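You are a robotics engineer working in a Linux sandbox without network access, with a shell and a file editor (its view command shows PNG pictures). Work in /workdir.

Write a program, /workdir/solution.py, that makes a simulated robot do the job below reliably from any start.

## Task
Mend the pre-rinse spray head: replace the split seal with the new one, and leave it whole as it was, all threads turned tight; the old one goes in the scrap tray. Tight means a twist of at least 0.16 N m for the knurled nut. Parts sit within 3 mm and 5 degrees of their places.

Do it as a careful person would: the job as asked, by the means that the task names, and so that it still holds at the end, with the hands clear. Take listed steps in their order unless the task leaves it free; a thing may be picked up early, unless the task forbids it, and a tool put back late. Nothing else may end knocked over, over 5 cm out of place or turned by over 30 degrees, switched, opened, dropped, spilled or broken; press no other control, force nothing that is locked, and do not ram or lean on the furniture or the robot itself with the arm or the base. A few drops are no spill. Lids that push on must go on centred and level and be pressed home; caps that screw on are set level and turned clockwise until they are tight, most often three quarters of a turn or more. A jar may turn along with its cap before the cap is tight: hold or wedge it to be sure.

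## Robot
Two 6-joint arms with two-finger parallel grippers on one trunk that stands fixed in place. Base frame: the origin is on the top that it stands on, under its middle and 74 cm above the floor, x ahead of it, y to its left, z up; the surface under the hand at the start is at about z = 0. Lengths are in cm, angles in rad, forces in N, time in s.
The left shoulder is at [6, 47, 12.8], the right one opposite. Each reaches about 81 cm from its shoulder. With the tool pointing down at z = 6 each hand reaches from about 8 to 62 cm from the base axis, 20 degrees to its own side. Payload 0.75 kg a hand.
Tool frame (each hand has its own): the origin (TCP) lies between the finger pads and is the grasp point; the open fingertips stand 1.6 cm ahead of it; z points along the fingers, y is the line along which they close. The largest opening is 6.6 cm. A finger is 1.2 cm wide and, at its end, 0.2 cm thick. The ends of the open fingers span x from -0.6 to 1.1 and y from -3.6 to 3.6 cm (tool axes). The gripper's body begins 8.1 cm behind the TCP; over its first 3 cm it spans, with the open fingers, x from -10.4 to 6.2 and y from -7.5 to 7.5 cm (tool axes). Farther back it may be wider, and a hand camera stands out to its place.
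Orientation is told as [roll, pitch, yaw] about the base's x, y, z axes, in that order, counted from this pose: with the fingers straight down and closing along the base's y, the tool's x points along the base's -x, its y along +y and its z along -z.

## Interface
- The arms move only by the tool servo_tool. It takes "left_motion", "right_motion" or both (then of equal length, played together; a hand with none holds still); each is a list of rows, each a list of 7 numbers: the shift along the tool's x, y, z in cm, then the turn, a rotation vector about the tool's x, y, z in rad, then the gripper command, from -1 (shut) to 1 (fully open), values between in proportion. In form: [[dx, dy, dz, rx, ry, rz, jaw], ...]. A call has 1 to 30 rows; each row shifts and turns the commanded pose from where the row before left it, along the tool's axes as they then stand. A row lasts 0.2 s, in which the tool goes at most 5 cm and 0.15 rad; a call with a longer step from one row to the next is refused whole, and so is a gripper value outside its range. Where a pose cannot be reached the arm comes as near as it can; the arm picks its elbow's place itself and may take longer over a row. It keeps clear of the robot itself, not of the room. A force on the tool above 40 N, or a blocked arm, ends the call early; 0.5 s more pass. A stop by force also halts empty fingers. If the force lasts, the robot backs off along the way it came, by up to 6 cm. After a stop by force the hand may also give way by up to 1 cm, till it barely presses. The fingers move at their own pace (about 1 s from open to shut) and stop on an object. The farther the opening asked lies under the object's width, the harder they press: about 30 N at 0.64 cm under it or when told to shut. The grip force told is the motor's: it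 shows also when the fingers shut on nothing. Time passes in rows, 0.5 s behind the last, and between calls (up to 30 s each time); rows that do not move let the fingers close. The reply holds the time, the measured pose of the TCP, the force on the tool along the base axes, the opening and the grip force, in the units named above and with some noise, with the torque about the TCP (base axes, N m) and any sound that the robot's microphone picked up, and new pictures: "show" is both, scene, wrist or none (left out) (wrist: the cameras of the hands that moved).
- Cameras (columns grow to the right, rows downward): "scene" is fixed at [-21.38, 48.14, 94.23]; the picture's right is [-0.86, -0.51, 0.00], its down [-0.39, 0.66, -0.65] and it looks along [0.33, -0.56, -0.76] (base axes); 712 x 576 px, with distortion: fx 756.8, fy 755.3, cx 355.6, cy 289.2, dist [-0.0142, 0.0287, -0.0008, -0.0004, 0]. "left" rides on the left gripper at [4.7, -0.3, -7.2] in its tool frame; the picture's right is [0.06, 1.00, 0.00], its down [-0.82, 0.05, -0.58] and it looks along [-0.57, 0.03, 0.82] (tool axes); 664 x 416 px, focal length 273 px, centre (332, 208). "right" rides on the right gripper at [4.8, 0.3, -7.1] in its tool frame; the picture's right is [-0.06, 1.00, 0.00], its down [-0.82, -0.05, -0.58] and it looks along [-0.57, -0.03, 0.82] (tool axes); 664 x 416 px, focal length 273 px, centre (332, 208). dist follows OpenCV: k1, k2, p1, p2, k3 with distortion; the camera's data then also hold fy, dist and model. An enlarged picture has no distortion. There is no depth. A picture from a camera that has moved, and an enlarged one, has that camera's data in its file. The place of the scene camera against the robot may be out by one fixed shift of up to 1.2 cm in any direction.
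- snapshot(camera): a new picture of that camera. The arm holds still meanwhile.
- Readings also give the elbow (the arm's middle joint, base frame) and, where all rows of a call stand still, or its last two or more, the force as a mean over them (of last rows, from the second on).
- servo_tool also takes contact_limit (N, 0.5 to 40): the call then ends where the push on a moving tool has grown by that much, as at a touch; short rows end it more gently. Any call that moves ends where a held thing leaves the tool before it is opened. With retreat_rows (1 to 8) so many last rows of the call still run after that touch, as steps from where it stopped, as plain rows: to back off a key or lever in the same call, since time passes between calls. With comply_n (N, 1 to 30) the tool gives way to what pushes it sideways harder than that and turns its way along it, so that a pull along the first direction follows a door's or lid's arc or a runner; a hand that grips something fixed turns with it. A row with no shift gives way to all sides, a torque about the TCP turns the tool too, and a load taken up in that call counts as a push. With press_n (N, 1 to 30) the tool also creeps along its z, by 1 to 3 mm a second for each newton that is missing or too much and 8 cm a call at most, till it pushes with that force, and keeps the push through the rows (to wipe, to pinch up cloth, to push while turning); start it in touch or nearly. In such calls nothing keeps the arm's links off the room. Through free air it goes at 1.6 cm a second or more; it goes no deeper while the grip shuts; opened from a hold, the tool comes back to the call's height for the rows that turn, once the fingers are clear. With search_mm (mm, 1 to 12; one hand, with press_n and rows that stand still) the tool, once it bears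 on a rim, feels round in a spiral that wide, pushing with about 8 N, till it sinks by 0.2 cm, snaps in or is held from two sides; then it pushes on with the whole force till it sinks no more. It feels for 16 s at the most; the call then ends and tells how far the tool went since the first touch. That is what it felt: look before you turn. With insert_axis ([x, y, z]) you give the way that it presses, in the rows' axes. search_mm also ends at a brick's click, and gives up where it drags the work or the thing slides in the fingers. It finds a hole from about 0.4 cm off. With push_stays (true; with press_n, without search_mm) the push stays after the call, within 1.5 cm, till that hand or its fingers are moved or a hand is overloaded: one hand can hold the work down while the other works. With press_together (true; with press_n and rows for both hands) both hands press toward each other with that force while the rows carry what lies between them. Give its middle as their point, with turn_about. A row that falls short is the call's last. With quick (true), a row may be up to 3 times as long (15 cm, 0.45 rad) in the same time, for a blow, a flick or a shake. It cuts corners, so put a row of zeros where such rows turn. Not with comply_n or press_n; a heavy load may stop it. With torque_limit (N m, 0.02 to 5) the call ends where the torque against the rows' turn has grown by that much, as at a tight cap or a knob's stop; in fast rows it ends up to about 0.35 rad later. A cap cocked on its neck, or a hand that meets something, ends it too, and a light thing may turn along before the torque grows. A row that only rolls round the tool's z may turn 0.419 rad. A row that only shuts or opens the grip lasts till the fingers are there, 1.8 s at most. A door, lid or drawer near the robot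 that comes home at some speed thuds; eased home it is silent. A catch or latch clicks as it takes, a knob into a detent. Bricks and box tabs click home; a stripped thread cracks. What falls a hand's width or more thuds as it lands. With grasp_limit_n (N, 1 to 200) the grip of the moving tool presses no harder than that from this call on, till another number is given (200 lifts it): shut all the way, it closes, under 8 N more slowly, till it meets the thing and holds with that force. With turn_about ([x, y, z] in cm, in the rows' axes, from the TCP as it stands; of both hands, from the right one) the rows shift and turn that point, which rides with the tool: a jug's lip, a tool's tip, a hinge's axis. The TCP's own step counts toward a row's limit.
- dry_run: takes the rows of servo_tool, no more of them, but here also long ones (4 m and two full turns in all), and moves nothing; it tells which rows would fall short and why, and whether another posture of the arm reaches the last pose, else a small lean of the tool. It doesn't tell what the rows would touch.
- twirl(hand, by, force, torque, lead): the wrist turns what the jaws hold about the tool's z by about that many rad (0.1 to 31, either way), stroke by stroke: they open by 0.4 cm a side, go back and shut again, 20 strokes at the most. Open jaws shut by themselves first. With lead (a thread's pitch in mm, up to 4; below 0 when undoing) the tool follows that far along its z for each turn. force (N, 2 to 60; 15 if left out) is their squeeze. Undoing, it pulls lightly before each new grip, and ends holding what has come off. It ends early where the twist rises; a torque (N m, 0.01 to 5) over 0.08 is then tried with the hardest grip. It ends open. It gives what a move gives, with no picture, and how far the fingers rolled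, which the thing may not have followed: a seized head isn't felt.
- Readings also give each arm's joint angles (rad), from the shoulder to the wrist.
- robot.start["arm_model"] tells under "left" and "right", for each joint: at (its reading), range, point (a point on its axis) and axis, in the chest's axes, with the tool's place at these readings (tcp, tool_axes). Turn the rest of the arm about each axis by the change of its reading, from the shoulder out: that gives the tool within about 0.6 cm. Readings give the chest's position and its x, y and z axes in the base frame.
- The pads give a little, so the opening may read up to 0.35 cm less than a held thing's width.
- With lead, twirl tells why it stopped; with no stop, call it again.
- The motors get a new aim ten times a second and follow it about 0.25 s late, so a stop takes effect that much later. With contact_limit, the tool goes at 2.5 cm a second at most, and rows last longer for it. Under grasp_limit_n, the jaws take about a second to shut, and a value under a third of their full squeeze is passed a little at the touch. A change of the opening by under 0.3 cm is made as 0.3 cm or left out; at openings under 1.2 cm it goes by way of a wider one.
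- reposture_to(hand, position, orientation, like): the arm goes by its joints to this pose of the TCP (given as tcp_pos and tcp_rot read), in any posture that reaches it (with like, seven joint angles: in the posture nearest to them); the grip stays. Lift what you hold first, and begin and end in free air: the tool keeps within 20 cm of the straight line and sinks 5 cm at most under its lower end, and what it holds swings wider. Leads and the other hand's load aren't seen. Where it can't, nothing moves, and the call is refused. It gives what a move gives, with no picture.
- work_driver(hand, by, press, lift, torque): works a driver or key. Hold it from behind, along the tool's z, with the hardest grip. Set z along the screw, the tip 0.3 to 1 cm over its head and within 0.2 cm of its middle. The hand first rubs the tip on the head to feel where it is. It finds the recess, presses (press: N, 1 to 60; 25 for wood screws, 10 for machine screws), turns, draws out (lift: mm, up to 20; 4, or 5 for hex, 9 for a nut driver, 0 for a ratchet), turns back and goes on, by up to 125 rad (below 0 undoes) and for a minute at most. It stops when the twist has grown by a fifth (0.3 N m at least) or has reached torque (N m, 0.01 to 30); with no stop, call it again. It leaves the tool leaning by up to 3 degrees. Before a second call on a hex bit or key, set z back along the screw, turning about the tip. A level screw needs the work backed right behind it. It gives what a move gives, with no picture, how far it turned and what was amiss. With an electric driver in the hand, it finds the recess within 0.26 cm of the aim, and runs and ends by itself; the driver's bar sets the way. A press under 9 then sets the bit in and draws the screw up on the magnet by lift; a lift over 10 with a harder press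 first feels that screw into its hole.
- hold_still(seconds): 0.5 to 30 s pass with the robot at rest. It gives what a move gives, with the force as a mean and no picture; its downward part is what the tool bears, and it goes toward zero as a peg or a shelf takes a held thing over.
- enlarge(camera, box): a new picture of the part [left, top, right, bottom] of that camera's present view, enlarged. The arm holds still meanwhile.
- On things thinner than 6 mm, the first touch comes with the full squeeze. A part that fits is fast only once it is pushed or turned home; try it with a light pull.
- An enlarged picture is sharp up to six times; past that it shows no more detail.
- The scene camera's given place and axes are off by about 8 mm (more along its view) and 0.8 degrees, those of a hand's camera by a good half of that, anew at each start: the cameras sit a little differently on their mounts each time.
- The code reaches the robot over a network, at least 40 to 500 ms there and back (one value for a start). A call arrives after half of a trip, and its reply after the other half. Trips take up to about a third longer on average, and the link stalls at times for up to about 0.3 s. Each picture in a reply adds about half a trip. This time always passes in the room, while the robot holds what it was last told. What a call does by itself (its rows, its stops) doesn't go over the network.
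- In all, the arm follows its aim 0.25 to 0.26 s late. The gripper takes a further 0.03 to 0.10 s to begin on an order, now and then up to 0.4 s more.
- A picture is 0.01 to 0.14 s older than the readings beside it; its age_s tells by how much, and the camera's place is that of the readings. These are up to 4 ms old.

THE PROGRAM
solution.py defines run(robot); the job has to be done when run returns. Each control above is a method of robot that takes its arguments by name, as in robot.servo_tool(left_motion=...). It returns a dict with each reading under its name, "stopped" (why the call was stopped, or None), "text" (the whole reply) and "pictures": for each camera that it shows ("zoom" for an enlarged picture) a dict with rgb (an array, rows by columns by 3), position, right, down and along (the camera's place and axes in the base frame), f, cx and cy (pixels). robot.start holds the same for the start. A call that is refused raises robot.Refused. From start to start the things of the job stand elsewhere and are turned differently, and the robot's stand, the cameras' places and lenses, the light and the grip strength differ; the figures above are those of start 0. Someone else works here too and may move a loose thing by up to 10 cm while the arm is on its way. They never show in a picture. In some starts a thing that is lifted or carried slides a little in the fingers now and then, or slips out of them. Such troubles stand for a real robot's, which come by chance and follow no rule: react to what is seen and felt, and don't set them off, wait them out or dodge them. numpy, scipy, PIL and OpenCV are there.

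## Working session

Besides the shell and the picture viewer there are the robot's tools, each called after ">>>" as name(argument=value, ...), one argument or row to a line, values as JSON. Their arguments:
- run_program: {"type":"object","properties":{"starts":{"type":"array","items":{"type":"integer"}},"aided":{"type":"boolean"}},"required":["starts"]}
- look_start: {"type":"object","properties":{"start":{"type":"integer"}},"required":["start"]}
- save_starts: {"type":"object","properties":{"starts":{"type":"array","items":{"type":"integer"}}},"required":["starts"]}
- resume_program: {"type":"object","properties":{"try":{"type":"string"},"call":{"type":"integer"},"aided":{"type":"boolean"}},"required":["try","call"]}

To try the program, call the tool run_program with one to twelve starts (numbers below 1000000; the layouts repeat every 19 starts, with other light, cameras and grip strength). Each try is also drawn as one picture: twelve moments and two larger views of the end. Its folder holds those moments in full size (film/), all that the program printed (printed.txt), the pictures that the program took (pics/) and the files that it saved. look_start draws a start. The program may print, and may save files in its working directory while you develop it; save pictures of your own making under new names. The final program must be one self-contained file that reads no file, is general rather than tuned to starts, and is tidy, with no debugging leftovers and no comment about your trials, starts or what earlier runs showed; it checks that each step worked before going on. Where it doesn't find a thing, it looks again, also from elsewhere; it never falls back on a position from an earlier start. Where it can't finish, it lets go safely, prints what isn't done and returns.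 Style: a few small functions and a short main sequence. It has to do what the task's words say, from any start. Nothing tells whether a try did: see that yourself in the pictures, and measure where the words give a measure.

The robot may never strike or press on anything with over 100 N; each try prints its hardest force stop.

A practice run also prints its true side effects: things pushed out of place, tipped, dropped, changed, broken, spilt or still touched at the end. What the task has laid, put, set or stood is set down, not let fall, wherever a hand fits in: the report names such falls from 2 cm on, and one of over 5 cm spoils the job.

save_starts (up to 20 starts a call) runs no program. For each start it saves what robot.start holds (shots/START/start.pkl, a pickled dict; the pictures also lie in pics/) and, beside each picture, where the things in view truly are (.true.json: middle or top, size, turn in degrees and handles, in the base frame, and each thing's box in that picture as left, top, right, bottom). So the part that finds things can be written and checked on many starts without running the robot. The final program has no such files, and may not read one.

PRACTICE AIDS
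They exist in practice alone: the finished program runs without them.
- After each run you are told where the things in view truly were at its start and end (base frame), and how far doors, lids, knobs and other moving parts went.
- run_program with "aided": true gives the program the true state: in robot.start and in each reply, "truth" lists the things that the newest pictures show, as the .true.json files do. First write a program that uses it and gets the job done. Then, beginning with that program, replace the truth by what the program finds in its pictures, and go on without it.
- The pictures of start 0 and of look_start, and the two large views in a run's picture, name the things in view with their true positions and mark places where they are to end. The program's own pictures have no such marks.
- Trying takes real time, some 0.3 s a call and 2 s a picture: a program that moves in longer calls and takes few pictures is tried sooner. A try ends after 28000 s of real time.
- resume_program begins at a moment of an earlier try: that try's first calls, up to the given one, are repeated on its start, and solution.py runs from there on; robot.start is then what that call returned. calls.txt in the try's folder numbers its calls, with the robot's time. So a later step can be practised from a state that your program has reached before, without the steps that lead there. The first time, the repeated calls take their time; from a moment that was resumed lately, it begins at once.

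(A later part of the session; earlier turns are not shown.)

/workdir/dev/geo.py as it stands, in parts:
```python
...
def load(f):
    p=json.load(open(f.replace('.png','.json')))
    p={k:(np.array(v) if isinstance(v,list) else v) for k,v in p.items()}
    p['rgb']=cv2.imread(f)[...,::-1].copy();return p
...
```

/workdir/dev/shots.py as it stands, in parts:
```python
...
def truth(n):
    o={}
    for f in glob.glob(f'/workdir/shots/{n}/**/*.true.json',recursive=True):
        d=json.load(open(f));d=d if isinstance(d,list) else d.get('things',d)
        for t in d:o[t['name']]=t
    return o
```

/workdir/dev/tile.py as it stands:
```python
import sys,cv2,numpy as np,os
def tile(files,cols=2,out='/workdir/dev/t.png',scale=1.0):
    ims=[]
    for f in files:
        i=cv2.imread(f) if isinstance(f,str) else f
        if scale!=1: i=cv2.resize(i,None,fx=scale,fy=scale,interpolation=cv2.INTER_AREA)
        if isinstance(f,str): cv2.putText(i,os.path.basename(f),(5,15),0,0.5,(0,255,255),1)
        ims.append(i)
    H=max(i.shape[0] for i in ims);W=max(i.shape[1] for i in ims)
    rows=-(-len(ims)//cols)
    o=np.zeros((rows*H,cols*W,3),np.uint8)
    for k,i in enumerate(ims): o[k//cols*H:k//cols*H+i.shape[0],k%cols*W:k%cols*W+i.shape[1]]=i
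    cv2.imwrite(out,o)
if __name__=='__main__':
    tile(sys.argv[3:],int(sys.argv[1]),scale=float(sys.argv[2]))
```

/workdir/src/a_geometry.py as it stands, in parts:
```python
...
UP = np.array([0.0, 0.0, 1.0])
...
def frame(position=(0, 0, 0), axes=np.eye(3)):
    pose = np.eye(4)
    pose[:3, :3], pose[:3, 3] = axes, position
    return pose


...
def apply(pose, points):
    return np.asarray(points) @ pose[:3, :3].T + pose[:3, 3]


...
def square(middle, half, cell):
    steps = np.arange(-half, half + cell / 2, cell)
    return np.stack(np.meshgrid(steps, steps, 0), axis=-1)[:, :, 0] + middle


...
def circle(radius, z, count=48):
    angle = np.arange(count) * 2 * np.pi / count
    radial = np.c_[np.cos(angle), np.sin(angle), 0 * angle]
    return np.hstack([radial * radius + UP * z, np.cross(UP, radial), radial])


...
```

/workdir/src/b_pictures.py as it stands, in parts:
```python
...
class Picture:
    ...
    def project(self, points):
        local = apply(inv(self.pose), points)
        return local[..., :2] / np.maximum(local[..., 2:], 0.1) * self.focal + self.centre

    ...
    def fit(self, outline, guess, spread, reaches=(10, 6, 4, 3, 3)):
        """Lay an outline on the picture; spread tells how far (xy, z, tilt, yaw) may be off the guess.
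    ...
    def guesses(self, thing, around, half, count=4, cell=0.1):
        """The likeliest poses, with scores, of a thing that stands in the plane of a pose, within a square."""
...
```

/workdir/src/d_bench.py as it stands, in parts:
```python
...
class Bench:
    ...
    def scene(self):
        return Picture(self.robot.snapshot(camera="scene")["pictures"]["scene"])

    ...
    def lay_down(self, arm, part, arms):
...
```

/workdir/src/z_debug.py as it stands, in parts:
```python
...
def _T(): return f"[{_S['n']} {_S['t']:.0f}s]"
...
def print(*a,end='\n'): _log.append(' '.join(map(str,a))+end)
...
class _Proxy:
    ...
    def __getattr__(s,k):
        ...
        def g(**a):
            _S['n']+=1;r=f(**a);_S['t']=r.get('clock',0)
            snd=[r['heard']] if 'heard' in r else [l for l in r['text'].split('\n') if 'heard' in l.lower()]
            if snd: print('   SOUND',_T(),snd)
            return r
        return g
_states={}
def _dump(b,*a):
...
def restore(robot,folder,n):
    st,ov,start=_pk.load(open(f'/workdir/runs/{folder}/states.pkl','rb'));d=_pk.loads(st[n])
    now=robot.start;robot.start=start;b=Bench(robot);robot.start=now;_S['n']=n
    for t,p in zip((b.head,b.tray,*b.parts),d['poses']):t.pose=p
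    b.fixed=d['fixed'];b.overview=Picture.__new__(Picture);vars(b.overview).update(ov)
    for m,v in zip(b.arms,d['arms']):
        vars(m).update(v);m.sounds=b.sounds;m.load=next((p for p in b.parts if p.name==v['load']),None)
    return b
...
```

```bash
cd /workdir && cat > dev/tr <<'EOF'
#!/bin/bash
# dev/tr START [before] [after] [max]: context of the trouble lines
dev/pr $1 ${5:-190} | grep -v "   reg 0.9\|   reg 1.0" | grep -B${2:-5} -A${3:-2} -m${4:-3} "Again\|Stopped"
EOF
chmod +x dev/tr; for s in 1 2 4; do echo == $s; dev/tr $s 5 3; done; dev/pr 1 | tail -3; cat runs/030_start1/printed.txt | cut -c1-200
```

```text
== 1
   creep False [ 0.04 -0.02 -0.03] F [0.4, -0.6, -7.1]
  lay_down left spray face [262 384s]
   place [15.66 21.43  0.  ]
   held spray face 0.99 [ 0.27 -0.    1.83] [1.16 1.16] w 4.6 bel [15.74 21.71 14.69]  true [15.3, 22.1, 14.6] tilt 2
   creep True [-0.01 -0.04  0.08] F [-1.6, 5.8, 3.2]
Again, since stopped in row 1 (left hand): the force on the tool passed its limit at 40 N (the readings are from after the stop); the commanded pose is now the measured one.
  find left spray face [278 403s]
   sight spray face True 0.65 [15.84 21.72] err [ 0.08 -0.02  0.17  0.16  2.67  3.67] z 16.1  true [15.4, 22.0, 0.5] tilt 0
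  find left split seal [281 407s]
--
  pick left knurled nut [526 728s]
   sight knurled nut True 1.0 [21.72 18.66] err [ 0.04 -0.02  0.66  0.21  2.55  3.52] z 8.4  true [21.4, 18.9, 1.1] tilt 0
   sight knurled nut True 1.0 [21.57 18.56] err [ 0.04 -0.02  0.45  0.09  2.59  3.52] z 4.0  true [21.4, 18.9, 1.1] tilt 0
   creep False [ 0.01 -0.07 -0.02] F [-3.4, 4.6, 3.3]
   shut 2.33 32.7
Again, since it slipped out of the fingers.
  find left knurled nut [547 754s]
   sight knurled nut True 0.86 [21.9  13.44] err [ 0.04 -0.02  1.15 -0.03  2.44  3.51] z 16.8  true [21.4, 13.7, 1.1] tilt 180
  pick left knurled nut [551 759s]
--
   held knurled nut 0.7 [0.08 0.1  2.54] [ 4.31 -2.2 ] w 2.38 bel [12.75  6.51 11.89]  true [12.6, 7.0, 12.7] tilt 175
   creep False [ 0.06  0.05 -0.57] F [0.0, 7.8, -0.6]
  find left knurled nut [588 806s]
   fitted knurled nut True 0.84 [-0.2   0.06 -0.71  0.6   2.23  0.  ]
(-0.79) 0.09    SOUND [616 846s] ['pop']
(-0.48) 0.03 Again, since the fingers shut to 0.0 cm, not on it.
   SOUND [641 882s] ['snap']
(-0.76)    SOUND [652 901s] ['pop']
(-0.55) 0.04 -0.00 0.02 0.08 -0.04 0.02 0.03 0.08 0.00 0.04 0.08 -0.02 0.02 0.02 -0.02 0.03 0.08 0.03 0.04 -0.03    SOUND [681 932s] ['snap']
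== 2
   creep False [-0.03  0.05  0.02] F [-0.5, 2.1, -4.8]
  lay_down right spray face [241 337s]
   place [  6.51 -23.51   0.  ]
   held spray face 1.0 [0.34 0.02 1.82] [ 0.41 -1.81] w 4.58 bel [  6.53 -23.75  14.69]  true [6.9, -23.2, 14.6] tilt 1
   creep True [-0.01 -0.06  0.08] F [0.2, 2.6, 5.9]
Again, since stopped in row 1 (right hand): the force on the tool passed its limit at 40 N (the readings are from after the stop); the commanded pose is now the measured one.
  find right spray face [259 358s]
   sight spray face True 1.0 [  6.23 -23.87] err [-0.06  0.01  0.13  0.82 -2.68 -0.21] z 16.2  true [6.5, -23.3, 0.5] tilt 0
  find right split seal [262 362s]
== 4
   creep False [-0.03 -0.02 -0.02] F [-0.2, -0.5, -7.2]
  lay_down left spray face [236 308s]
   place [19.3 29.1  0. ]
   held spray face 1.0 [ 0.26 -0.01  1.73] [1.16 1.69] w 4.6 bel [19.27 29.35 14.64]  true [18.1, 28.1, 14.6] tilt 2
   creep True [-0.09  0.09  0.31] F [-4.5, 5.3, -0.1]
Again, since stopped in row 1 (left hand): the force on the tool passed its limit at 42 N (the readings are from after the stop); the commanded pose is now the measured one.
  find left spray face [251 325s]
   sight spray face True 1.0 [19.17 29.41] err [-0.   -0.01  0.06 -4.81  1.12  1.63] z 16.1  true [18.1, 28.2, 0.5] tilt 0
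  find left split seal [254 328s]
(-0.68) 0.19 0.22 0.22 0.22 0.14 0.24 0.16 0.25 0.17 0.24 0.16 0.21 0.12 0.22 0.17 0.24 0.19 0.21 0.25 0.18    SOUND [704 961s] ['pop']
   SOUND [705 963s] ['snap']
(-0.51) 0.07 0.03 0.07 0.07 0.09 0.11 0.10 0.08 0.05 0.15 0.12 0.12 0.09 0.12 0.14 0.11 0.08 0.16 0.14 0.12 Stopped, since the nut doesn't come tight. Not done: tighten the nut, check the work.
Again, since stopped in row 1 (left hand): the force on the tool passed its limit at 40 N (the readings are fr
Again, since it slipped out of the fingers.
```

```bash
cd /workdir && for s in 3 5; do echo == $s; dev/tr $s 7 4 3; done
```

```text
== 3
   fitted split seal True 0.96 [0. 0. 0. 0. 0. 0.]
  pick left split seal [277 385s]
   creep False [0.02 0.03 0.05] F [-3.8, 17.5, -3.3]
   shut 3.48 33.1
   creep False [ 0.02 -0.06  0.13] F [2.8, -11.3, -1.8]
  put_in_tray left split seal [295 403s]
   SOUND [297 407s] ['thud']
Again, since it slipped out of the fingers.
  find left split seal [298 409s]
   grasp [-0.52  0.  ]
   sight split seal False 0.44 [14.8   6.78] err [ 0.07  0.44 -0.25  1.55 -2.48  0.2 ] z 16.3  true [13.3, -1.7, 1.3] tilt 180
Again, since the split seal wasn't where it was last seen.
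  find left split seal [318 444s]
   grasp [-0.26 -0.18]
   sight split seal False 0.55 [12.96 -1.55] err [ 0.07  0.44 -0.25  1.55 -2.48  0.2 ] z 16.1  true [13.3, -1.7, 1.3] tilt 180
Again, since the split seal wasn't where it was last seen.
  find left split seal [331 471s]
   grasp [-0.26 -0.18]
   sight split seal False 0.45 [12.91 -1.5 ] err [ 0.07  0.44 -0.25  1.55 -2.48  0.2 ] z 16.3  true [13.3, -1.7, 1.3] tilt 180
Again, since the split seal wasn't where it was last seen.
== 5
   creep True [0.05 0.01 0.09] F [-7.7, -12.8, -0.3]
  find left split seal [312 379s]
   sight split seal True 0.8 [30.23  0.85] err [ 0.    0.    0.25  1.06 -1.65  0.01] z 16.4  true [30.3, 0.8, 0.5] tilt 0
  pick left split seal [315 385s]
   sight split seal True 0.86 [30.29  0.84] err [ 0.    0.    0.07  0.75 -1.7   0.01] z 7.1  true [30.3, 0.8, 0.5] tilt 0
   sight split seal True 0.91 [30.26  0.84] err [ 0.    0.    0.05  0.53 -1.41  0.01] z 2.9  true [30.3, 0.8, 0.5] tilt 0
   creep True [-0.05  0.2   1.15] F [-6.1, 10.5, -2.3]
Again, since the fingers shut to 0.0 cm, not on it.
  find left split seal [337 406s]
   sight split seal True 0.81 [30.22  0.7 ] err [ 0.    0.    0.19  0.56 -1.53  0.01] z 16.5  true [30.3, 0.8, 0.5] tilt 0
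  pick left split seal [342 412s]
   sight split seal True 0.88 [30.26  0.77] err [ 0.    0.    0.12  0.43 -1.59  0.02] z 6.9  true [30.3, 0.8, 0.5] tilt 0
--
  find right new seal [430 515s]
   fitted new seal True 0.98 [-0.02  0.   -0.12 -0.15 -2.72 -0.  ]
  find right spray face [435 520s]
   sight spray face True 0.99 [24.2   1.89] err [-0.01  0.02 -0.43 -0.37 -6.3   3.53] z 16.2  true [24.1, 2.5, 0.5] tilt 0
  pick right spray face [439 525s]
   sight spray face True 1.0 [24.13  1.9 ] err [-0.01  0.02 -0.47 -0.51 -6.25  3.54] z 7.4  true [24.1, 2.5, 0.5] tilt 0
   sight spray face False 0.07 [24.13  1.9 ] err [-0.01  0.02 -0.47 -0.51 -6.25  3.54] z 3.0  true [28.8, -3.4, 0.5] tilt 0
Again, since it is no longer under the hand.
  find right spray face [445 531s]
   sight spray face True 0.96 [28.96 -3.78] err [-0.01  0.02 -0.43 -0.61 -6.23  3.55] z 16.7  true [28.8, -3.4, 0.5] tilt 0
  pick right spray face [449 536s]
   grasp [0.78 0.  ]
```

```bash
cd /workdir && python3 - <<'EOF'
from dev.ed import *
sub('z_debug',("""            snd=[r['heard']]""","""            for sd in('left','right'):
                if sd+'_motion' in a:
                    m=np.array(a[sd+'_motion']);_H.append(f"     {_T()} {sd} {len(m)} rows {m[:,:6].sum(0)} jaw {m[-1,6]:.2f} -> {r[sd+'_tcp_pos']} F {r[sd+'_force']} w {r[sd+'_grip_width']} {(r['stopped'] or '')[:70]}")
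            if r.get('stopped') and not {'torque_limit','search_mm'}&a.keys(): print('\\n'.join(['   STOP']+_H[-5:]))
            snd=[r['heard']]"""),("_states={}","_states={};_H=[]"))
EOF
cat > dev/e1.py <<'EOF'
def trial(robot):
    b=restore(robot,'030_start2',241);arm=b.arms[1]
    try: b.lay_down(arm,b.face,[arm])
    except Retry: pass
    print('\n'.join(_H[-9:-5]))
EOF
dev/mk dev/e1.py
```

```text
1105 solution.py
```

>>> resume_program(
  try="030_start2",
  call=241,
  aided=true,
)

```text
start 2: the program ran to its end; ended at 360 s after 19 calls; force stops 0; side effects: none; picture: runs/031_start2/film.png
truly, at the start (base frame, cm): new seal middle [14.7, -24.7, 0.5], turned 139.0 degrees; spray face middle [12.5, -8.0, 8.4], turned -90.0 degrees; bumper ring middle [12.5, -8.0, 7.7], turned -90.0 degrees; knurled nut middle [12.5, -8.0, 9.9], turned -90.0 degrees; spray scrap top [16.7, 8.6, 0.4], turned -112.0 degrees; tap spares box middle [51.5, -54.0, 5.0], turned -95.0 degrees
truly, at the end (base frame, cm): new seal middle [14.7, -24.7, 0.5], turned 139.0 degrees; spray face middle [6.5, -23.1, 0.5], turned -87.0 degrees; bumper ring middle [21.8, -29.4, 1.7], turned -87.0 degrees; knurled nut middle [21.4, -20.4, 1.1], turned 152.0 degrees; split seal middle [12.5, -7.9, 7.5], turned -90.0 degrees; spray scrap top [16.7, 8.6, 0.4], turned -112.0 degrees; scrap tray middle [16.7, 8.6, 1.3], turned -112.0 degrees; leaflet middle [41.0, 2.0, 13.3], turned -94.0 degrees
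  lay_down right spray face [241 0s]
   place [  6.51 -23.51   0.  ]
   held spray face 0.99 [0.34 0.02 1.83] [ 0.43 -1.79] w 4.58 bel [  6.47 -23.73  14.55]  true [6.8, -23.2, 14.5] tilt 1
   creep True [-0.04 -0.14  0.13] F [-0.6, -5.8, -1.9]
     [252 350s] right 1 rows [-0.04  0.14  0.24  0.01  0.    0.  ] jaw -1.00 -> [6.9, -23.48, 1.88] F [0.0, -9.4, 0.6] w 4.58 
     [253 351s] right 1 rows [-0.04  0.02  0.25  0.01  0.    0.  ] jaw -1.00 -> [6.91, -23.39, 1.81] F [-0.2, -10.0, 9.3] w 4.58 
     [254 352s] right 1 rows [-0.03 -0.07  0.25  0.01  0.    0.  ] jaw -1.00 -> [6.91, -23.34, 1.79] F [-0.7, -10.9, 12.3] w 4.61 
     [255 353s] right 1 rows [-0.03 -0.13  0.27  0.01  0.    0.  ] jaw -1.00 -> [6.9, -23.31, 1.76] F [-1.2, -11.2, 15.4] w 4.61
```

```bash
cd /workdir && dev/mk
```

```text
1100 solution.py
```

>>> run_program(
  starts=[6,8,9,10,11,12],
  aided=true,
)

```text
start 6: the program ran to its end; ended at 1529 s after 912 calls; force stops 0; side effects: none; picture: runs/032_start6/film.png
truly, at the start (base frame, cm): new seal middle [5.5, -11.7, 0.5], turned 90.0 degrees; spray face middle [12.5, 2.0, 8.4], turned -90.0 degrees; bumper ring middle [12.5, 2.0, 7.7], turned -90.0 degrees; knurled nut middle [12.5, 2.0, 9.9], turned -90.0 degrees; spray scrap top [6.4, 22.8, 0.4], turned -96.0 degrees; tap spares box middle [51.5, -44.0, 5.0], turned -95.0 degrees; scrap tray middle [6.4, 22.8, 1.3], turned -96.0 degrees; leaflet middle [44.4, -4.4, 13.3], turned -80.0 degrees
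truly, at the end (base frame, cm): new seal middle [5.5, -11.7, 0.5], turned 90.0 degrees; spray face middle [29.1, 15.3, 0.5], turned -88.0 degrees; bumper ring middle [21.4, 24.1, 1.7], turned -88.0 degrees; knurled nut middle [21.5, 14.1, 1.1], turned 150.0 degrees; split seal middle [12.5, 2.0, 7.5], turned -90.0 degrees; spray scrap top [6.4, 22.8, 0.4], turned -96.0 degrees; tap spares box middle [51.5, -44.0, 5.0], turned -95.0 degrees; scrap tray middle [6.4, 22.8, 1.3], turned -96.0 degrees
Again, since the spray face wasn't where it was last seen.
Again, since the spray face wasn't where it was last seen.
Again, since the spray face wasn't where it was last seen.
Again, since the spray face wasn't where it was last seen.
Again, since the spray face wasn't where it was last seen.
Again, since the spray face wasn't where it was last seen.
...
Stopped, since the same step went amiss again and again. Not done: take off the spray face, scrap the split se

start 8: the program ran to its end; ended at 452 s after 340 calls; force stops 0; side effects: none; picture: runs/032_start8/film.png
truly, at the start (base frame, cm): new seal middle [29.5, -17.4, 0.5], turned 41.0 degrees; spray face middle [27.5, -8.0, 8.4], turned -90.0 degrees; bumper ring middle [27.5, -8.0, 7.7], turned -90.0 degrees; knurled nut middle [27.5, -8.0, 9.9], turned -90.0 degrees; spray scrap top [35.7, 22.9, 0.4], turned -97.0 degrees; scrap tray middle [35.7, 22.9, 1.3], turned -97.0 degrees; leaflet middle [66.7, 0.0, 13.3], turned -93.0 degrees
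truly, at the end (base frame, cm): new seal middle [29.5, -17.4, 0.5], turned 41.0 degrees; spray face middle [14.0, -17.3, 0.5], turned -87.0 degrees; bumper ring middle [18.7, 3.9, 1.7], turned -91.0 degrees; knurled nut middle [21.4, -22.9, 1.1], turned 118.0 degrees; split seal middle [11.1, -6.5, 0.5], turned -81.0 degrees; spray scrap top [35.7, 22.9, 0.4], turned -97.0 degrees; scrap tray middle [35.7, 22.9, 1.3], turned -97.0 degrees
Stopped, since the split seal won't stay in its place. Not done: scrap the split seal, fit the new seal, fit t

start 9: the program ran to its end; ended at 532 s after 379 calls; force stops 1, the hardest at 40 N; side effects: none; picture: runs/032_start9/film.png
truly, at the start (base frame, cm): new seal middle [30.3, -14.0, 0.5], turned 179.0 degrees; spray face middle [27.5, -3.0, 8.4], turned -90.0 degrees; bumper ring middle [27.5, -3.0, 7.7], turned -90.0 degrees; knurled nut middle [27.5, -3.0, 9.9], turned -90.0 degrees; spray scrap top [18.2, 11.6, 0.4], turned -53.0 degrees; scrap tray middle [18.2, 11.6, 1.3], turned -53.0 degrees; leaflet middle [58.4, 5.7, 13.3], turned -102.0 degrees
truly, at the end (base frame, cm): new seal middle [30.3, -14.0, 0.5], turned 179.0 degrees; spray face middle [21.5, -28.9, 0.5], turned -89.0 degrees; bumper ring middle [15.6, -12.0, 1.7], turned -89.0 degrees; knurled nut middle [21.5, -18.4, 1.1], turned 123.0 degrees; split seal middle [10.9, -1.5, 0.5], turned -89.0 degrees; spray scrap top [18.2, 11.6, 0.4], turned -53.0 degrees; tap spares box middle [66.5, -49.0, 5.0], turned -95.0 degrees
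Again, since stopped in row 1 (right hand): the force on the tool passed its limit at 40 N (the readings are f
Again, since it is no longer under the hand.
Again, since it is no longer under the hand.
Again, since it is no longer under the hand.
Again, since it is no longer under the hand.
Again, since it is no longer under the hand.
...
Stopped, since the same step went amiss again and again. Not done: scrap the split seal, fit the new seal, fit

start 10: the program ran to its end; ended at 1165 s after 824 calls; force stops 0; side effects: none; picture: runs/032_start10/film.png
truly, at the start (base frame, cm): new seal middle [15.8, -15.7, 0.5], turned -110.0 degrees; spray face middle [22.5, -13.0, 8.4], turned -90.0 degrees; bumper ring middle [22.5, -13.0, 7.7], turned -90.0 degrees; knurled nut middle [22.5, -13.0, 9.9], turned -90.0 degrees; spray scrap top [16.1, 6.0, 0.4], turned -91.0 degrees; leaflet middle [48.2, -1.4, 13.3], turned -72.0 degrees; tap spares box middle [61.5, -59.0, 5.0], turned -95.0 degrees
truly, at the end (base frame, cm): spray face middle [22.6, -13.1, 8.4], turned -85.0 degrees; bumper ring middle [22.5, -13.0, 7.7], turned -86.0 degrees; knurled nut middle [22.5, -13.0, 9.9], turned 59.0 degrees; split seal middle [16.0, 6.0, 0.9], turned -86.0 degrees; spray scrap top [16.2, 6.0, 0.4], turned -91.0 degrees; tap spares box middle [61.5, -59.0, 5.0], turned -95.0 degrees
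Again, since it caught above its seat.
Again, since it slipped out of the fingers.
Again, since it is no longer under the hand.
 tight 0.32 [801 1124s]
The spray head is mended.

start 11: the program ran to its end; ended at 812 s after 699 calls; force stops 1, the hardest at 40 N; side effects: none; picture: runs/032_start11/film.png
truly, at the start (base frame, cm): new seal middle [23.6, -19.6, 0.5], turned -61.0 degrees; spray face middle [12.5, -3.0, 8.4], turned -90.0 degrees; bumper ring middle [12.5, -3.0, 7.7], turned -90.0 degrees; knurled nut middle [12.5, -3.0, 9.9], turned -90.0 degrees; spray scrap top [7.9, 26.0, 0.4], turned -105.0 degrees; leaflet middle [51.1, -8.9, 13.3], turned -92.0 degrees; scrap tray middle [7.9, 26.0, 1.3], turned -105.0 degrees
truly, at the end (base frame, cm): spray face middle [12.5, -3.1, 8.4], turned -91.0 degrees; bumper ring middle [12.5, -3.0, 7.7], turned -87.0 degrees; knurled nut middle [12.5, -3.0, 9.9], turned 17.0 degrees; split seal middle [7.8, 26.3, 0.9], turned -101.0 degrees; spray scrap top [7.9, 26.0, 0.4], turned -105.0 degrees; tap spares box middle [51.5, -49.0, 5.0], turned -95.0 degrees; scrap tray middle [7.9, 26.0, 1.3], turned -105.0 degrees
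Again, since stopped in row 1 (right hand): the force on the tool passed its limit at 40 N (the readings are f
 tight 0.35 [678 778s]
The spray head is mended.

start 12: the program ran to its end; ended at 946 s after 771 calls; force stops 0; side effects: none; picture: runs/032_start12/film.png
truly, at the start (base frame, cm): new seal middle [20.1, -10.7, 0.5], turned -40.0 degrees; spray face middle [27.5, -13.0, 8.4], turned -90.0 degrees; bumper ring middle [27.5, -13.0, 7.7], turned -90.0 degrees; knurled nut middle [27.5, -13.0, 9.9], turned -90.0 degrees; spray scrap top [24.1, 15.1, 0.4], turned -77.0 degrees; scrap tray middle [24.1, 15.1, 1.3], turned -77.0 degrees; leaflet middle [60.9, -7.3, 13.3], turned -96.0 degrees
truly, at the end (base frame, cm): spray face middle [27.5, -13.1, 8.4], turned -92.0 degrees; bumper ring middle [27.5, -13.0, 7.7], turned -87.0 degrees; knurled nut middle [27.5, -13.0, 9.9], turned 88.0 degrees; split seal middle [23.9, 14.5, 0.9], turned -105.0 degrees; spray scrap top [24.3, 14.3, 0.4], turned -77.0 degrees; scrap tray middle [24.3, 14.3, 1.3], turned -77.0 degrees
Again, since it is no longer under the hand.
Again, since the split seal wasn't where it was last seen.
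Again, since it caught above its seat.
Again, since it slipped out of the fingers.
 tight 0.36 [748 910s]
The spray head is mended.
```

```bash
cd /workdir && for s in 9 11; do echo == $s; dev/tr $s 7 0 1 170; done; for s in 10 12; do echo == $s; dev/pr $s 170| grep -v "   reg 0.9\|   reg 1.0" | grep -B9 -A14 -m1 "caught above"; done
```

```text
== 9
   creep True [-0.04 -0.06 -0.17] F [-0.6, 1.4, 7.8]
   STOP
     [251 356s] right 1 rows [ 0.1  -0.12  0.27  0.01  0.01  0.  ] jaw -1.00 -> [22.18, -28.71, 1.92] F [-2.8, -3.2, 20.1] w 4.59 
     [252 357s] right 1 rows [ 0.07 -0.06 -0.66  0.    0.    0.  ] jaw -1.00 -> [22.0, -28.9, 1.96] F [-0.6, 1.4, 7.8] w 4.59 
     [253 359s] right 2 rows [0. 0. 0. 0. 0. 0.] jaw 0.90 -> [21.96, -29.58, 2.08] F [-3.6, -12.5, 17.5] w 6.07 
     [254 360s] right 1 rows [ 0.14  0.6   0.34  0.01  0.01 -0.02] jaw 0.90 -> [21.96, -29.52, 2.07] F [-7.7, -26.9, 27.7] w 5.95 
     [255 362s] right 1 rows [-0.01  0.61 -0.16 -0.   -0.01 -0.02] jaw 0.90 -> [22.06, -29.56, 2.13] F [1.1, 1.3, 7.6] w 6.17 stopped in row 1 (right hand): the force on 
Again, since stopped in row 1 (right hand): the force on the tool passed its limit at 40 N (the readings are from after the stop); the commanded pose is now the measured 
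== 11
   creep True [-0.    0.09 -0.17] F [-0.5, 2.2, 6.3]
   STOP
     [275 325s] right 1 rows [-0.   -0.24  0.27  0.01  0.    0.  ] jaw -1.00 -> [9.86, -17.41, 1.92] F [-0.3, -0.6, 18.8] w 4.6 
     [276 326s] right 1 rows [ 0.02 -0.05 -0.62  0.    0.    0.  ] jaw -1.00 -> [9.83, -17.57, 1.93] F [-0.5, 2.2, 6.3] w 4.6 
     [277 327s] right 2 rows [0. 0. 0. 0. 0. 0.] jaw 0.90 -> [9.83, -18.21, 2.04] F [-0.1, -8.8, 19.8] w 6.08 
     [278 328s] right 1 rows [ 0.04  0.51  0.3   0.01  0.   -0.  ] jaw 0.90 -> [9.84, -18.18, 2.03] F [-1.8, -27.7, 24.4] w 6.01 
     [279 328s] right 1 rows [ 0.05  0.6  -0.15 -0.01 -0.   -0.  ] jaw 0.90 -> [9.86, -18.14, 2.06] F [-0.2, 4.2, 8.1] w 6.2 stopped in row 1 (right hand): the force on t
Again, since stopped in row 1 (right hand): the force on the tool passed its limit at 40 N (the readings are from after the stop); the commanded pose is now the measured 
== 10
   shut 3.52 32.7
   creep False [0.01 0.   0.06] F [4.8, 7.8, 0.0]
  fit_on right new seal [389 546s]
   held new seal 0.96 [0.21 0.07 1.96] [ 3.81 -6.14] w 1.74 bel [ 22.64 -13.21  14.65]  true [22.3, -13.3, 15.0] tilt 16
   held new seal 1.0 [0.21 0.07 1.96] [ 4.   -6.96] w 1.74 bel [ 22.76 -12.89  11.38]  true [22.5, -12.9, 11.7] tilt 10
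   held new seal 0.96 [0.32 0.12 1.77] [  1.15 -13.79] w 3.52 bel [ 22.65 -12.9    9.1 ]  true [22.5, -12.9, 9.3] tilt 9
   creep True [0.02 0.01 0.4 ] F [-1.9, -7.6, 3.3]
   press 8 {'search_mm': 3} [ 23.   -12.7    9.16] [5.5, 7.6, 9.2] None
   press 8 {'search_mm': 3} [ 22.97 -12.7    9.16] [5.6, 4.0, 7.2] None
Again, since it caught above its seat.
  fit_on right new seal [418 611s]
Again, since it slipped out of the fingers.
  find right new seal [419 613s]
   fitted new seal False 0.06 [-0.41  0.07  7.31  1.14 -1.34  3.06]
   grasp [0.52 0.  ]
   sight new seal True 0.73 [ 18.29 -18.96] err [-0.04  0.08  0.17  0.28  0.15  1.14] z 16.1  true [17.9, -18.9, 1.1] tilt 24
  pick right new seal [427 623s]
   grasp [ 0.52 -0.36]
   sight new seal False 0.72 [ 18.29 -18.96] err [-0.04  0.08  0.17  0.28  0.15  1.14] z 7.0  true [17.9, -18.9, 1.1] tilt 24
Again, since it is no longer under the hand.
  find right new seal [432 630s]
   grasp [ 0.52 -0.36]
   sight new seal True 0.73 [ 18.28 -18.35] err [-0.04  0.08 -0.32  0.1   0.43  1.14] z 16.0  true [17.9, -18.9, 1.1] tilt 24
  pick right new seal [435 634s]
== 12
   creep True [0.04 0.02 0.15] F [0.8, -5.7, 0.1]
   shut 1.72 32.8
  fit_on right new seal [431 516s]
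   held new seal 0.85 [ 0.23 -0.    2.24] [-18.34   0.47] w 1.72 bel [ 27.35 -12.14  14.6 ]  true [27.4, -13.1, 14.8] tilt 20
   held new seal 0.81 [ 0.2  -0.03  2.29] [-18.19   4.18] w 1.72 bel [ 27.33 -12.04  11.45]  true [27.7, -13.4, 11.4] tilt 2
   held new seal 0.64 [ 0.2  -0.03  2.29] [-18.19   4.18] w 3.37 bel [ 27.41 -12.1    9.22]  true [27.8, -13.4, 9.1] tilt 5
   creep True [0.05 0.06 0.68] F [-1.6, -7.4, 0.0]
   press 8 {'search_mm': 3} [ 27.11 -11.91   9.7 ] [0.1, 8.2, 17.3] None
   press 8 {'search_mm': 3} [ 27.12 -11.91   9.68] [-11.1, -8.4, 14.6] None
Again, since it caught above its seat.
  fit_on right new seal [453 570s]
   STOP
     [450 534s] right 1 rows [-0.24  0.04 -0.63  0.    0.    0.  ] jaw -1.00 -> [26.88, -12.18, 9.65] F [-1.6, -7.4, 0.0] w 3.42 
     [451 551s] right 8 rows [0. 0. 0. 0. 0. 0.] jaw -1.00 -> [27.1, -11.94, 9.45] F [0.1, 8.2, 17.3] w 3.42 
     [452 568s] right 8 rows [0. 0. 0. 0. 0. 0.] jaw -1.00 -> [27.11, -11.94, 9.43] F [-11.1, -8.4, 14.6] w 3.42 
     [453 570s] right 7 rows [-1.08 -0.07 -3.93 -0.08 -0.04  0.02] jaw -1.00 -> [27.26, -12.44, 11.67] F [4.3, 12.5, 0.4] w 3.42 
     [454 572s] right 3 rows [-1.65  0.73 -3.87 -0.01 -0.    0.  ] jaw -1.00 -> [27.42, -12.49, 15.3] F [1.9, 5.2, 2.9] w 0.0 stopped in row 3 (right hand): the held thin
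Again, since it slipped out of the fingers.
  find right new seal [455 574s]
   fitted new seal True 1.0 [-0.    0.02 -0.09  0.   -2.38 -0.  ]
  find right spray face [461 580s]
   sight spray face True 0.88 [ 16.89 -20.83] err [ 0.03  0.03  0.23 -1.49  3.52  1.22] z 15.8  true [17.1, -21.9, 0.5] tilt 0
  pick right spray face [466 585s]
   sight spray face True 1.0 [ 16.82 -20.95] err [ 0.03  0.03  0.26 -1.56  3.41  1.22] z 7.2  true [17.1, -21.9, 0.5] tilt 0
```

```bash
cd /workdir && f() { dev/pr $1 170| grep -v "   reg 0.9\|   reg 1.0"; }; f 10 | sed -n '/find right new seal/,/fit_on right new seal \[389/p'; echo; f 9 | sed -n '/lay_down right split/,$p' | head -16; echo; f 6 | sed -n '/lay_down left spray face/,$p' | head -12; echo;  f 12 | grep -B8 -A8 -m1 "no longer"
```

```text
  find right new seal [316 459s]
   grasp [ 0.   -0.36]
   sight new seal True 1.0 [ 16.12 -15.22] err [0.07 0.01 0.38 0.22 0.99 1.08] z 16.1  true [15.8, -15.7, 0.5] tilt 0
  pick right new seal [320 466s]
   grasp [ 0.   -0.36]
   sight new seal True 1.0 [ 16.07 -15.44] err [0.07 0.01 0.27 0.15 1.26 1.08] z 6.9  true [15.8, -15.7, 0.5] tilt 0
   sight new seal True 0.98 [ 16.04 -15.51] err [0.07 0.01 0.15 0.13 1.58 1.08] z 3.1  true [15.8, -15.7, 0.5] tilt 0
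   creep False [ 0.03 -0.01  0.07] F [-2.1, -16.2, 12.2]
   shut 1.69 33.1
  fit_on right new seal [338 488s]
   held new seal 0.75 [ 0.39 -0.02  2.04] [-20.38  -0.71] w 1.69 bel [ 22.76 -12.96  14.6 ]  true [22.5, -13.0, 14.8] tilt 23
   held new seal 0.75 [ 0.55 -0.02  2.41] [-20.     0.09] w 1.69 bel [ 22.59 -12.95  11.06]  true [22.4, -13.1, 11.1] tilt 1
   held new seal 0.63 [ 0.55 -0.02  2.41] [-20.     0.09] w 3.39 bel [ 22.71 -12.83   8.9 ]  true [22.5, -13.0, 8.9] tilt 4
   creep True [0.   0.15 0.07] F [1.9, 4.9, 3.5]
  find right new seal [363 517s]
   fitted new seal True 0.89 [ 0.08 -0.28  0.11  3.6  -0.67 -0.  ]
  pick right new seal [368 524s]
   creep False [-0.   -0.01 -0.12] F [-3.1, -6.0, 0.1]
   shut 3.52 32.7
   creep False [0.01 0.   0.06] F [4.8, 7.8, 0.0]
  fit_on right new seal [389 546s]
  find right new seal [419 613s]
   fitted new seal False 0.06 [-0.41  0.07  7.31  1.14 -1.34  3.06]
   grasp [0.52 0.  ]
   sight new seal True 0.73 [ 18.29 -18.96] err [-0.04  0.08  0.17  0.28  0.15  1.14] z 16.1  true [17.9, -18.9, 1.1] tilt 24
  pick right new seal [427 623s]
   grasp [ 0.52 -0.36]
   sight new seal False 0.72 [ 18.29 -18.96] err [-0.04  0.08  0.17  0.28  0.15  1.14] z 7.0  true [17.9, -18.9, 1.1] tilt 24
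Again, since it is no longer under the hand.
  find right new seal [432 630s]
   grasp [ 0.52 -0.36]
   sight new seal True 0.73 [ 18.28 -18.35] err [-0.04  0.08 -0.32  0.1   0.43  1.14] z 16.0  true [17.9, -18.9, 1.1] tilt 24
  pick right new seal [435 634s]
   grasp [ 0.52 -0.18]
   sight new seal True 0.83 [ 18.03 -18.74] err [-0.04  0.08 -0.66  0.03  0.74  1.14] z 6.5  true [17.9, -18.9, 1.1] tilt 24
   sight new seal True 0.62 [ 17.96 -18.74] err [-0.04  0.08 -0.78 -0.11  1.16  1.14] z 3.0  true [17.9, -18.9, 1.1] tilt 24
   creep False [ 0.01 -0.    0.02] F [-1.6, -8.7, 1.4]
   shut 1.74 33.2
  fit_on right new seal [453 657s]
   held new seal 0.92 [ 0.42 -0.03  1.78] [-0.39  3.54] w 1.74 bel [ 22.63 -12.97  14.62]  true [22.5, -13.1, 14.5] tilt 14
   held new seal 1.0 [ 0.31 -0.05  1.92] [15.38  4.04] w 1.74 bel [ 22.67 -12.87  11.22]  true [22.6, -13.0, 11.2] tilt 12
   held new seal 0.98 [ 0.3  -0.06  1.95] [16.61  4.34] w 3.45 bel [ 22.59 -12.97   8.99]  true [22.6, -13.0, 9.2] tilt 4
   creep True [-0.08  0.05 -0.14] F [-9.7, -9.0, 4.4]
  find right new seal [475 683s]
   fitted new seal True 0.98 [ 0.04  0.05 -0.13 -0.4  -2.17 -0.  ]
  find right spray face [480 689s]
   sight spray face True 0.92 [ 31.62 -25.09] err [-0.    0.01  0.08  0.4   0.41  1.15] z 16.2  true [31.5, -25.0, 0.5] tilt 0
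  pick right spray face [485 697s]
   sight spray face True 1.0 [ 31.56 -25.  ] err [-0.    0.01  0.04  0.45  0.41  1.15] z 6.9  true [31.5, -25.0, 0.5] tilt 0
   sight spray face True 1.0 [ 31.56 -24.98] err [-0.    0.01  0.06  0.56  0.46  1.15] z 3.0  true [31.5, -25.0, 0.5] tilt 0
   creep False [-0.01  0.    0.02] F [-3.3, -2.3, 2.9]
   shut 4.6 33.0
  fit_on right spray face [501 717s]
   held spray face 0.97 [ 0.3 -0.   1.9] [ 1.   -0.48] w 4.55 bel [ 22.67 -12.98  14.53]  true [22.5, -13.1, 14.5] tilt 1
   held spray face 0.97 [ 0.3 -0.   1.9] [ 0.96 -0.51] w 4.55 bel [ 22.59 -13.01  11.34]  true [22.5, -13.1, 11.3] tilt 0
   creep True [ 0.07  0.04 -0.04] F [-6.0, -5.8, 0.5]
  find right spray face [530 749s]
   fitted spray face True 1.0 [ 0.02 -0.06  0.01  0.01 -0.37 38.1 ]
  find right bumper ring [535 755s]
   sight bumper ring True 1.0 [27.09  2.13] err [0.02 0.01 0.16 0.37 1.27 1.15] z 16.1  true [27.1, 2.0, 1.7] tilt 0
  pick right bumper ring [539 761s]
   sight bumper ring True 1.0 [27.14  2.09] err [0.02 0.01 0.17 0.37 1.18 1.15] z 9.2  true [27.1, 2.0, 1.7] tilt 0
   sight bumper ring True 1.0 [27.2   2.09] err [0.02 0.01 0.15 0.39 1.13 1.15] z 5.4  true [27.1, 2.0, 1.7] tilt 0
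   creep False [-0.06 -0.05 -0.12] F [-3.9, -8.0, 0.2]
   shut 2.82 32.3
  fit_on right bumper ring [563 790s]
   held bumper ring 0.94 [0.15 0.01 2.9 ] [ 0.48 -0.22] w 2.82 bel [ 22.78 -13.18  14.96]  true [22.7, -13.3, 15.0] tilt 1
   held bumper ring 0.92 [0.15 0.01 2.89] [ 0.5  -0.19] w 2.82 bel [ 22.71 -12.84  12.82]  true [22.6, -12.9, 12.8] tilt 1
   held bumper ring 0.92 [0.14 0.   2.9 ] [ 0.54 -0.16] w 2.82 bel [ 22.57 -13.02  11.24]  true [22.4, -13.1, 11.3] tilt 1
   creep True [-0.02  0.11  0.02] F [2.0, 6.4, 8.6]
  find right bumper ring [600 830s]
   fitted bumper ring True 0.97 [-0.02 -0.01  0.09 -0.18 -0.3  -0.  ]
   creep True [-0.03  0.02  0.22] F [-1.4, -3.6, 3.7]
   SOUND [633 867s] ['snap']
   press 22 {} [ 22.97 -12.83  11.05] [0.1, 0.2, 24.2] None
  find right knurled nut [634 869s]
   sight knurled nut True 1.0 [ 22.65 -28.28] err [0.02 0.02 0.55 0.33 0.27 1.19] z 16.4  true [22.3, -28.2, 1.1] tilt 0
  pick right knurled nut [639 875s]
   sight knurled nut True 1.0 [ 22.6  -28.22] err [0.02 0.02 0.5  0.39 0.26 1.19] z 8.1  true [22.3, -28.2, 1.1] tilt 0
   sight knurled nut True 1.0 [ 22.53 -28.19] err [0.02 0.02 0.34 0.46 0.27 1.19] z 3.9  true [22.3, -28.2, 1.1] tilt 0
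   creep False [-0.02  0.03  0.08] F [-4.0, -6.5, 1.3]
   shut 2.33 32.9
  fit_on right knurled nut [656 896s]
   held knurled nut 0.94 [ 0.26 -0.    2.57] [ 2.21 -0.2 ] w 2.33 bel [ 22.93 -13.1   14.14]  true [22.7, -13.2, 14.3] tilt 2
   held knurled nut 0.89 [ 0.32 -0.01  2.52] [1.38 0.17] w 2.33 bel [ 22.56 -12.95  12.2 ]  true [22.4, -13.0, 12.4] tilt 1
   creep True [-0.    0.04 -0.13] F [-2.9, -4.1, -1.7]
  find right knurled nut [679 922s]
   fitted knurled nut True 1.0 [-0.04  0.02  0.58  0.32  0.63 -0.  ]
(0.52) 0.04 (0.50) 0.07 (0.41) -0.01 (0.39) 0.07 (0.29) 0.09 (0.28) 0.07 (0.25) 0.08 (0.16) 0.03 (0.12) 0.06 (0.07) 0.06 (0.06) 0.01 (0.02) 0.05 (-0.03) 0.06 (-0.05) 0.02
 tight 0.32 [801 1124s]
  find left split seal [805 1132s]
   sight split seal True 1.0 [15.97  6.  ] err [ 0.    0.    0.12 -0.79  0.27  0.01] z 15.8  true [16.0, 6.0, 0.9] tilt 0
   sight scrap tray True 1.0 [16.11  6.03] err [ 0.    0.    0.31 -0.66  0.16  0.01] z 16.0  true [16.2, 6.0, 1.3] tilt 0
   fitted bumper ring True 0.97 [-0.05  0.   -0.   -0.12 -0.45 -0.  ]
   fitted knurled nut True 0.96 [-0.18  0.03  0.01  0.48  2.46  0.  ]
The spray head is mended.

  lay_down right split seal [281 393s]
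   place [11.34 -1.98  0.  ]
   held split seal 0.9 [0.21 0.02 2.08] [ 3.08 -2.16] w 1.73 bel [11.48 -2.03 14.79]  true [10.9, -1.4, 14.8] tilt 2
   creep True [-0.04  0.12  0.07] F [-1.9, -6.8, 1.7]
  find left split seal [302 423s]
   sight split seal True 0.91 [10.68 -1.83] err [ 0.    0.    0.63 -0.87 -1.15 -0.  ] z 17.0  true [10.9, -1.5, 0.5] tilt 0
  pick left split seal [305 430s]
   grasp [0.26 0.  ]
   sight split seal False 0.41 [10.68 -1.83] err [ 0.    0.    0.63 -0.87 -1.15 -0.  ] z 6.9  true [10.9, -1.5, 0.5] tilt 0
Again, since it is no longer under the hand.
  find left split seal [309 435s]
   grasp [0.26 0.  ]
   sight split seal True 0.89 [10.63 -1.96] err [ 0.    0.    0.57 -1.27 -1.12  0.  ] z 16.0  true [10.9, -1.5, 0.5] tilt 0
  pick left split seal [312 439s]
   grasp [0.26 0.  ]
   sight split seal False 0.41 [10.63 -1.96] err [ 0.    0.    0.57 -1.27 -1.12  0.  ] z 7.0  true [10.9, -1.5, 0.5] tilt 0

  lay_down left spray face [246 303s]
   place [29.5  14.76  0.  ]
   held spray face 0.98 [ 0.26 -0.01  1.73] [0.78 1.21] w 4.59 bel [29.48 14.86 14.95]  true [28.8, 15.1, 15.0] tilt 5
   creep True [ 0.04  0.06 -0.06] F [-5.5, 7.2, 3.1]
  find left spray face [265 322s]
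   sight spray face False 0.5 [29.5  14.87] err [ 0.08  0.03  0.09 -0.37  6.09  3.06] z 15.9  true [29.1, 15.3, 0.5] tilt 0
Again, since the spray face wasn't where it was last seen.
  find left spray face [313 415s]
   sight spray face False 0.52 [29.68 14.57] err [ 0.08  0.03  0.09 -0.37  6.09  3.06] z 16.0  true [29.1, 15.3, 0.5] tilt 0
Again, since the spray face wasn't where it was last seen.
  find left spray face [371 523s]
   sight spray face False 0.52 [29.67 14.61] err [ 0.08  0.03  0.09 -0.37  6.09  3.06] z 16.0  true [29.1, 15.3, 0.5] tilt 0

   place [25.87  1.43  0.  ]
   held split seal 0.84 [ 0.14 -0.02  2.23] [3.17 0.86] w 1.71 bel [26.07  1.44 14.51]  true [26.4, 0.2, 14.8] tilt 2
   creep True [-0.04  0.07 -0.27] F [-0.5, 0.9, 3.6]
  find left split seal [300 360s]
   sight split seal True 0.95 [25.78  0.11] err [ 0.    0.    0.14  0.6  -0.96  0.  ] z 16.3  true [26.1, 0.3, 0.5] tilt 0
  pick left split seal [304 367s]
   sight split seal True 0.95 [25.87  0.24] err [ 0.    0.    0.16  0.6  -0.59  0.  ] z 6.8  true [26.1, 0.3, 0.5] tilt 0
   sight split seal False 0.04 [25.87  0.24] err [ 0.    0.    0.16  0.6  -0.59  0.  ] z 3.1  true [35.7, -1.6, 0.5] tilt 0
Again, since it is no longer under the hand.
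  find left split seal [310 373s]
   sight split seal False 0.45 [25.87  0.24] err [ 0.    0.    0.16  0.6  -0.59  0.  ] z 16.1  true [35.7, -1.6, 0.5] tilt 0
Again, since the split seal wasn't where it was last seen.
  find right split seal [319 386s]
   grasp [-1.56  0.  ]
   sight split seal True 0.89 [35.51 -0.68] err [ 0.04  0.05  0.39 -1.37  3.4   0.98] z 15.6  true [35.7, -1.6, 0.5] tilt 0
  pick right split seal [323 393s]
   grasp [ 0.   -0.18]
```

```bash
cd /workdir && ls runs/032_start6/pics/*.png | awk -F/ '{n=$NF+0; if(n>285&&n<310)print $NF}' | tr '\n' ' '; ls runs/032_start9/pics/*.png | awk -F/ '{n=$NF+0; if(n>325&&n<350)print $NF}' | tr '\n' ' ';  ls runs/032_start10/pics/*.png | awk -F/ '{n=$NF+0; if(n>370&&n<470)print $NF}' | tr '\n' ' '
```

```text
287_left.png 305_left.png 308_left.png 347_left.png 385_right.png 388_right.png 391_right.png 411_right.png 413_right.png 418_right.png 437_right.png 440_right.png 443_right.png 
```

```bash
cd /workdir && ls runs/032_start9/pics/*.png | tail -26 | head -5 | xargs -n1 basename | tr '\n' ' '; python3 dev/tile.py 3 0.7 runs/032_start6/pics/305_left.png runs/032_start6/pics/308_left.png $(ls runs/032_start9/pics/*.png | tail -1) runs/032_start10/pics/{391,437,443}_right.png
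```

```text
306_right.png 325_right.png 347_left.png 352_left.png 355_left.png 
```

View /workdir/dev/t.png

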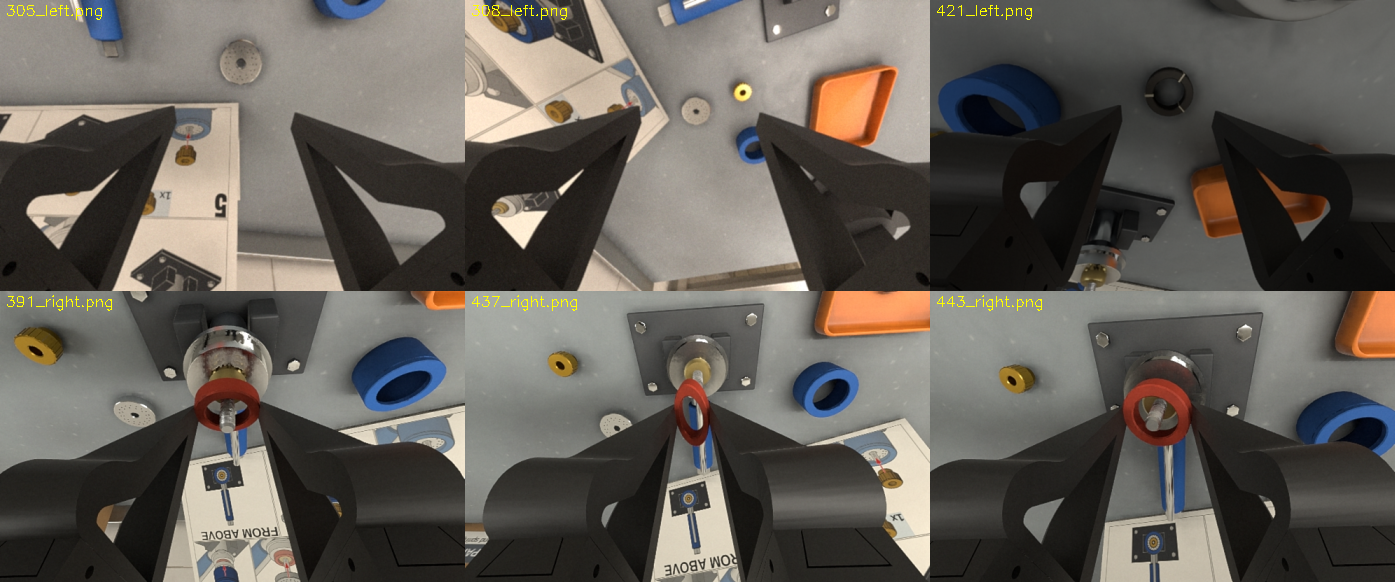

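```bash
cd /workdir && cat > dev/n4.py <<'EOF'
from dev.v1 import *
ims=[]
def rect(f,p,pose,z):
    raw=load(f)['rgb'].astype(np.float32)
    g=square(UP*z,2.5,0.02);u=p.project(apply(pose,g)).astype(np.float32)
    im=cv2.remap(raw,u[...,0],u[...,1],cv2.INTER_CUBIC);im=(im*160/np.percentile(im,95)).clip(0,255).astype(np.uint8)[...,::-1].copy()
    for r in(1.17,1.8):
        for e in circle(r,0,24): cv2.circle(im,(int(125+e[0]*50),int(125+e[1]*50)),1,(0,255,0),-1)
    return im
for f,c in(('023_start7/pics/321_left',(22.5,2,0)),('023_start7/pics/317_left',(22.5,2,0))):
    f=f'runs/{f}.png';p,m=reg(f,c);ims.append(rect(f,p,frame(np.add(c,(0,0,7))),.9))
for f,c in(('032_start9/pics/352_left',(10.9,-1.5,0)),('032_start9/pics/347_left',(10.9,-1.5,0))):
    f=f'runs/{f}.png';p=Picture(load(f));g=p.guesses(old,frame(c),3)[0][1];s,m=p.fit(old.outline,g,(.5,.3,.02,.05),(5,4,3,2,2));print(m);ims.append(rect(f,p,s,.9))
fs=sorted(glob.glob('runs/030_start3/pics/*.png'));print([x[-13:-4] for x in fs[48:62]])
f=fs[-1];p=Picture(load(f));ims.append(rect(f,p,frame((13.3,-1.7,.8)),.9))
cv2.imwrite('dev/t.png',np.hstack(ims))
d=json.load(open(glob.glob('shots/2/pics/*scene.true.json')[0]));print(d if not isinstance(d,dict) else list(d))
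for n in (0,3,6,10):
  for t in truth(n).values() if isinstance(truth(n),dict) else truth(n):
    if 'leaflet' in t['name']: print(n,t)
EOF
python3 -m dev.n4 | cut -c1-400
```

```text
Traceback (most recent call last):
  File "/workdir/dev/n4.py", line 1, in <module>
    from dev.v1 import *
  File "/workdir/dev/v1.py", line 1, in <module>
    from dev.off import *
  File "/workdir/dev/off.py", line 7, in <module>
    nut=Nut("knurled nut","brass",1.27,0.47,2.1,8.9,10.2,1.0,200)
TypeError: Part.__init__() takes 9 positional arguments but 10 were given
```

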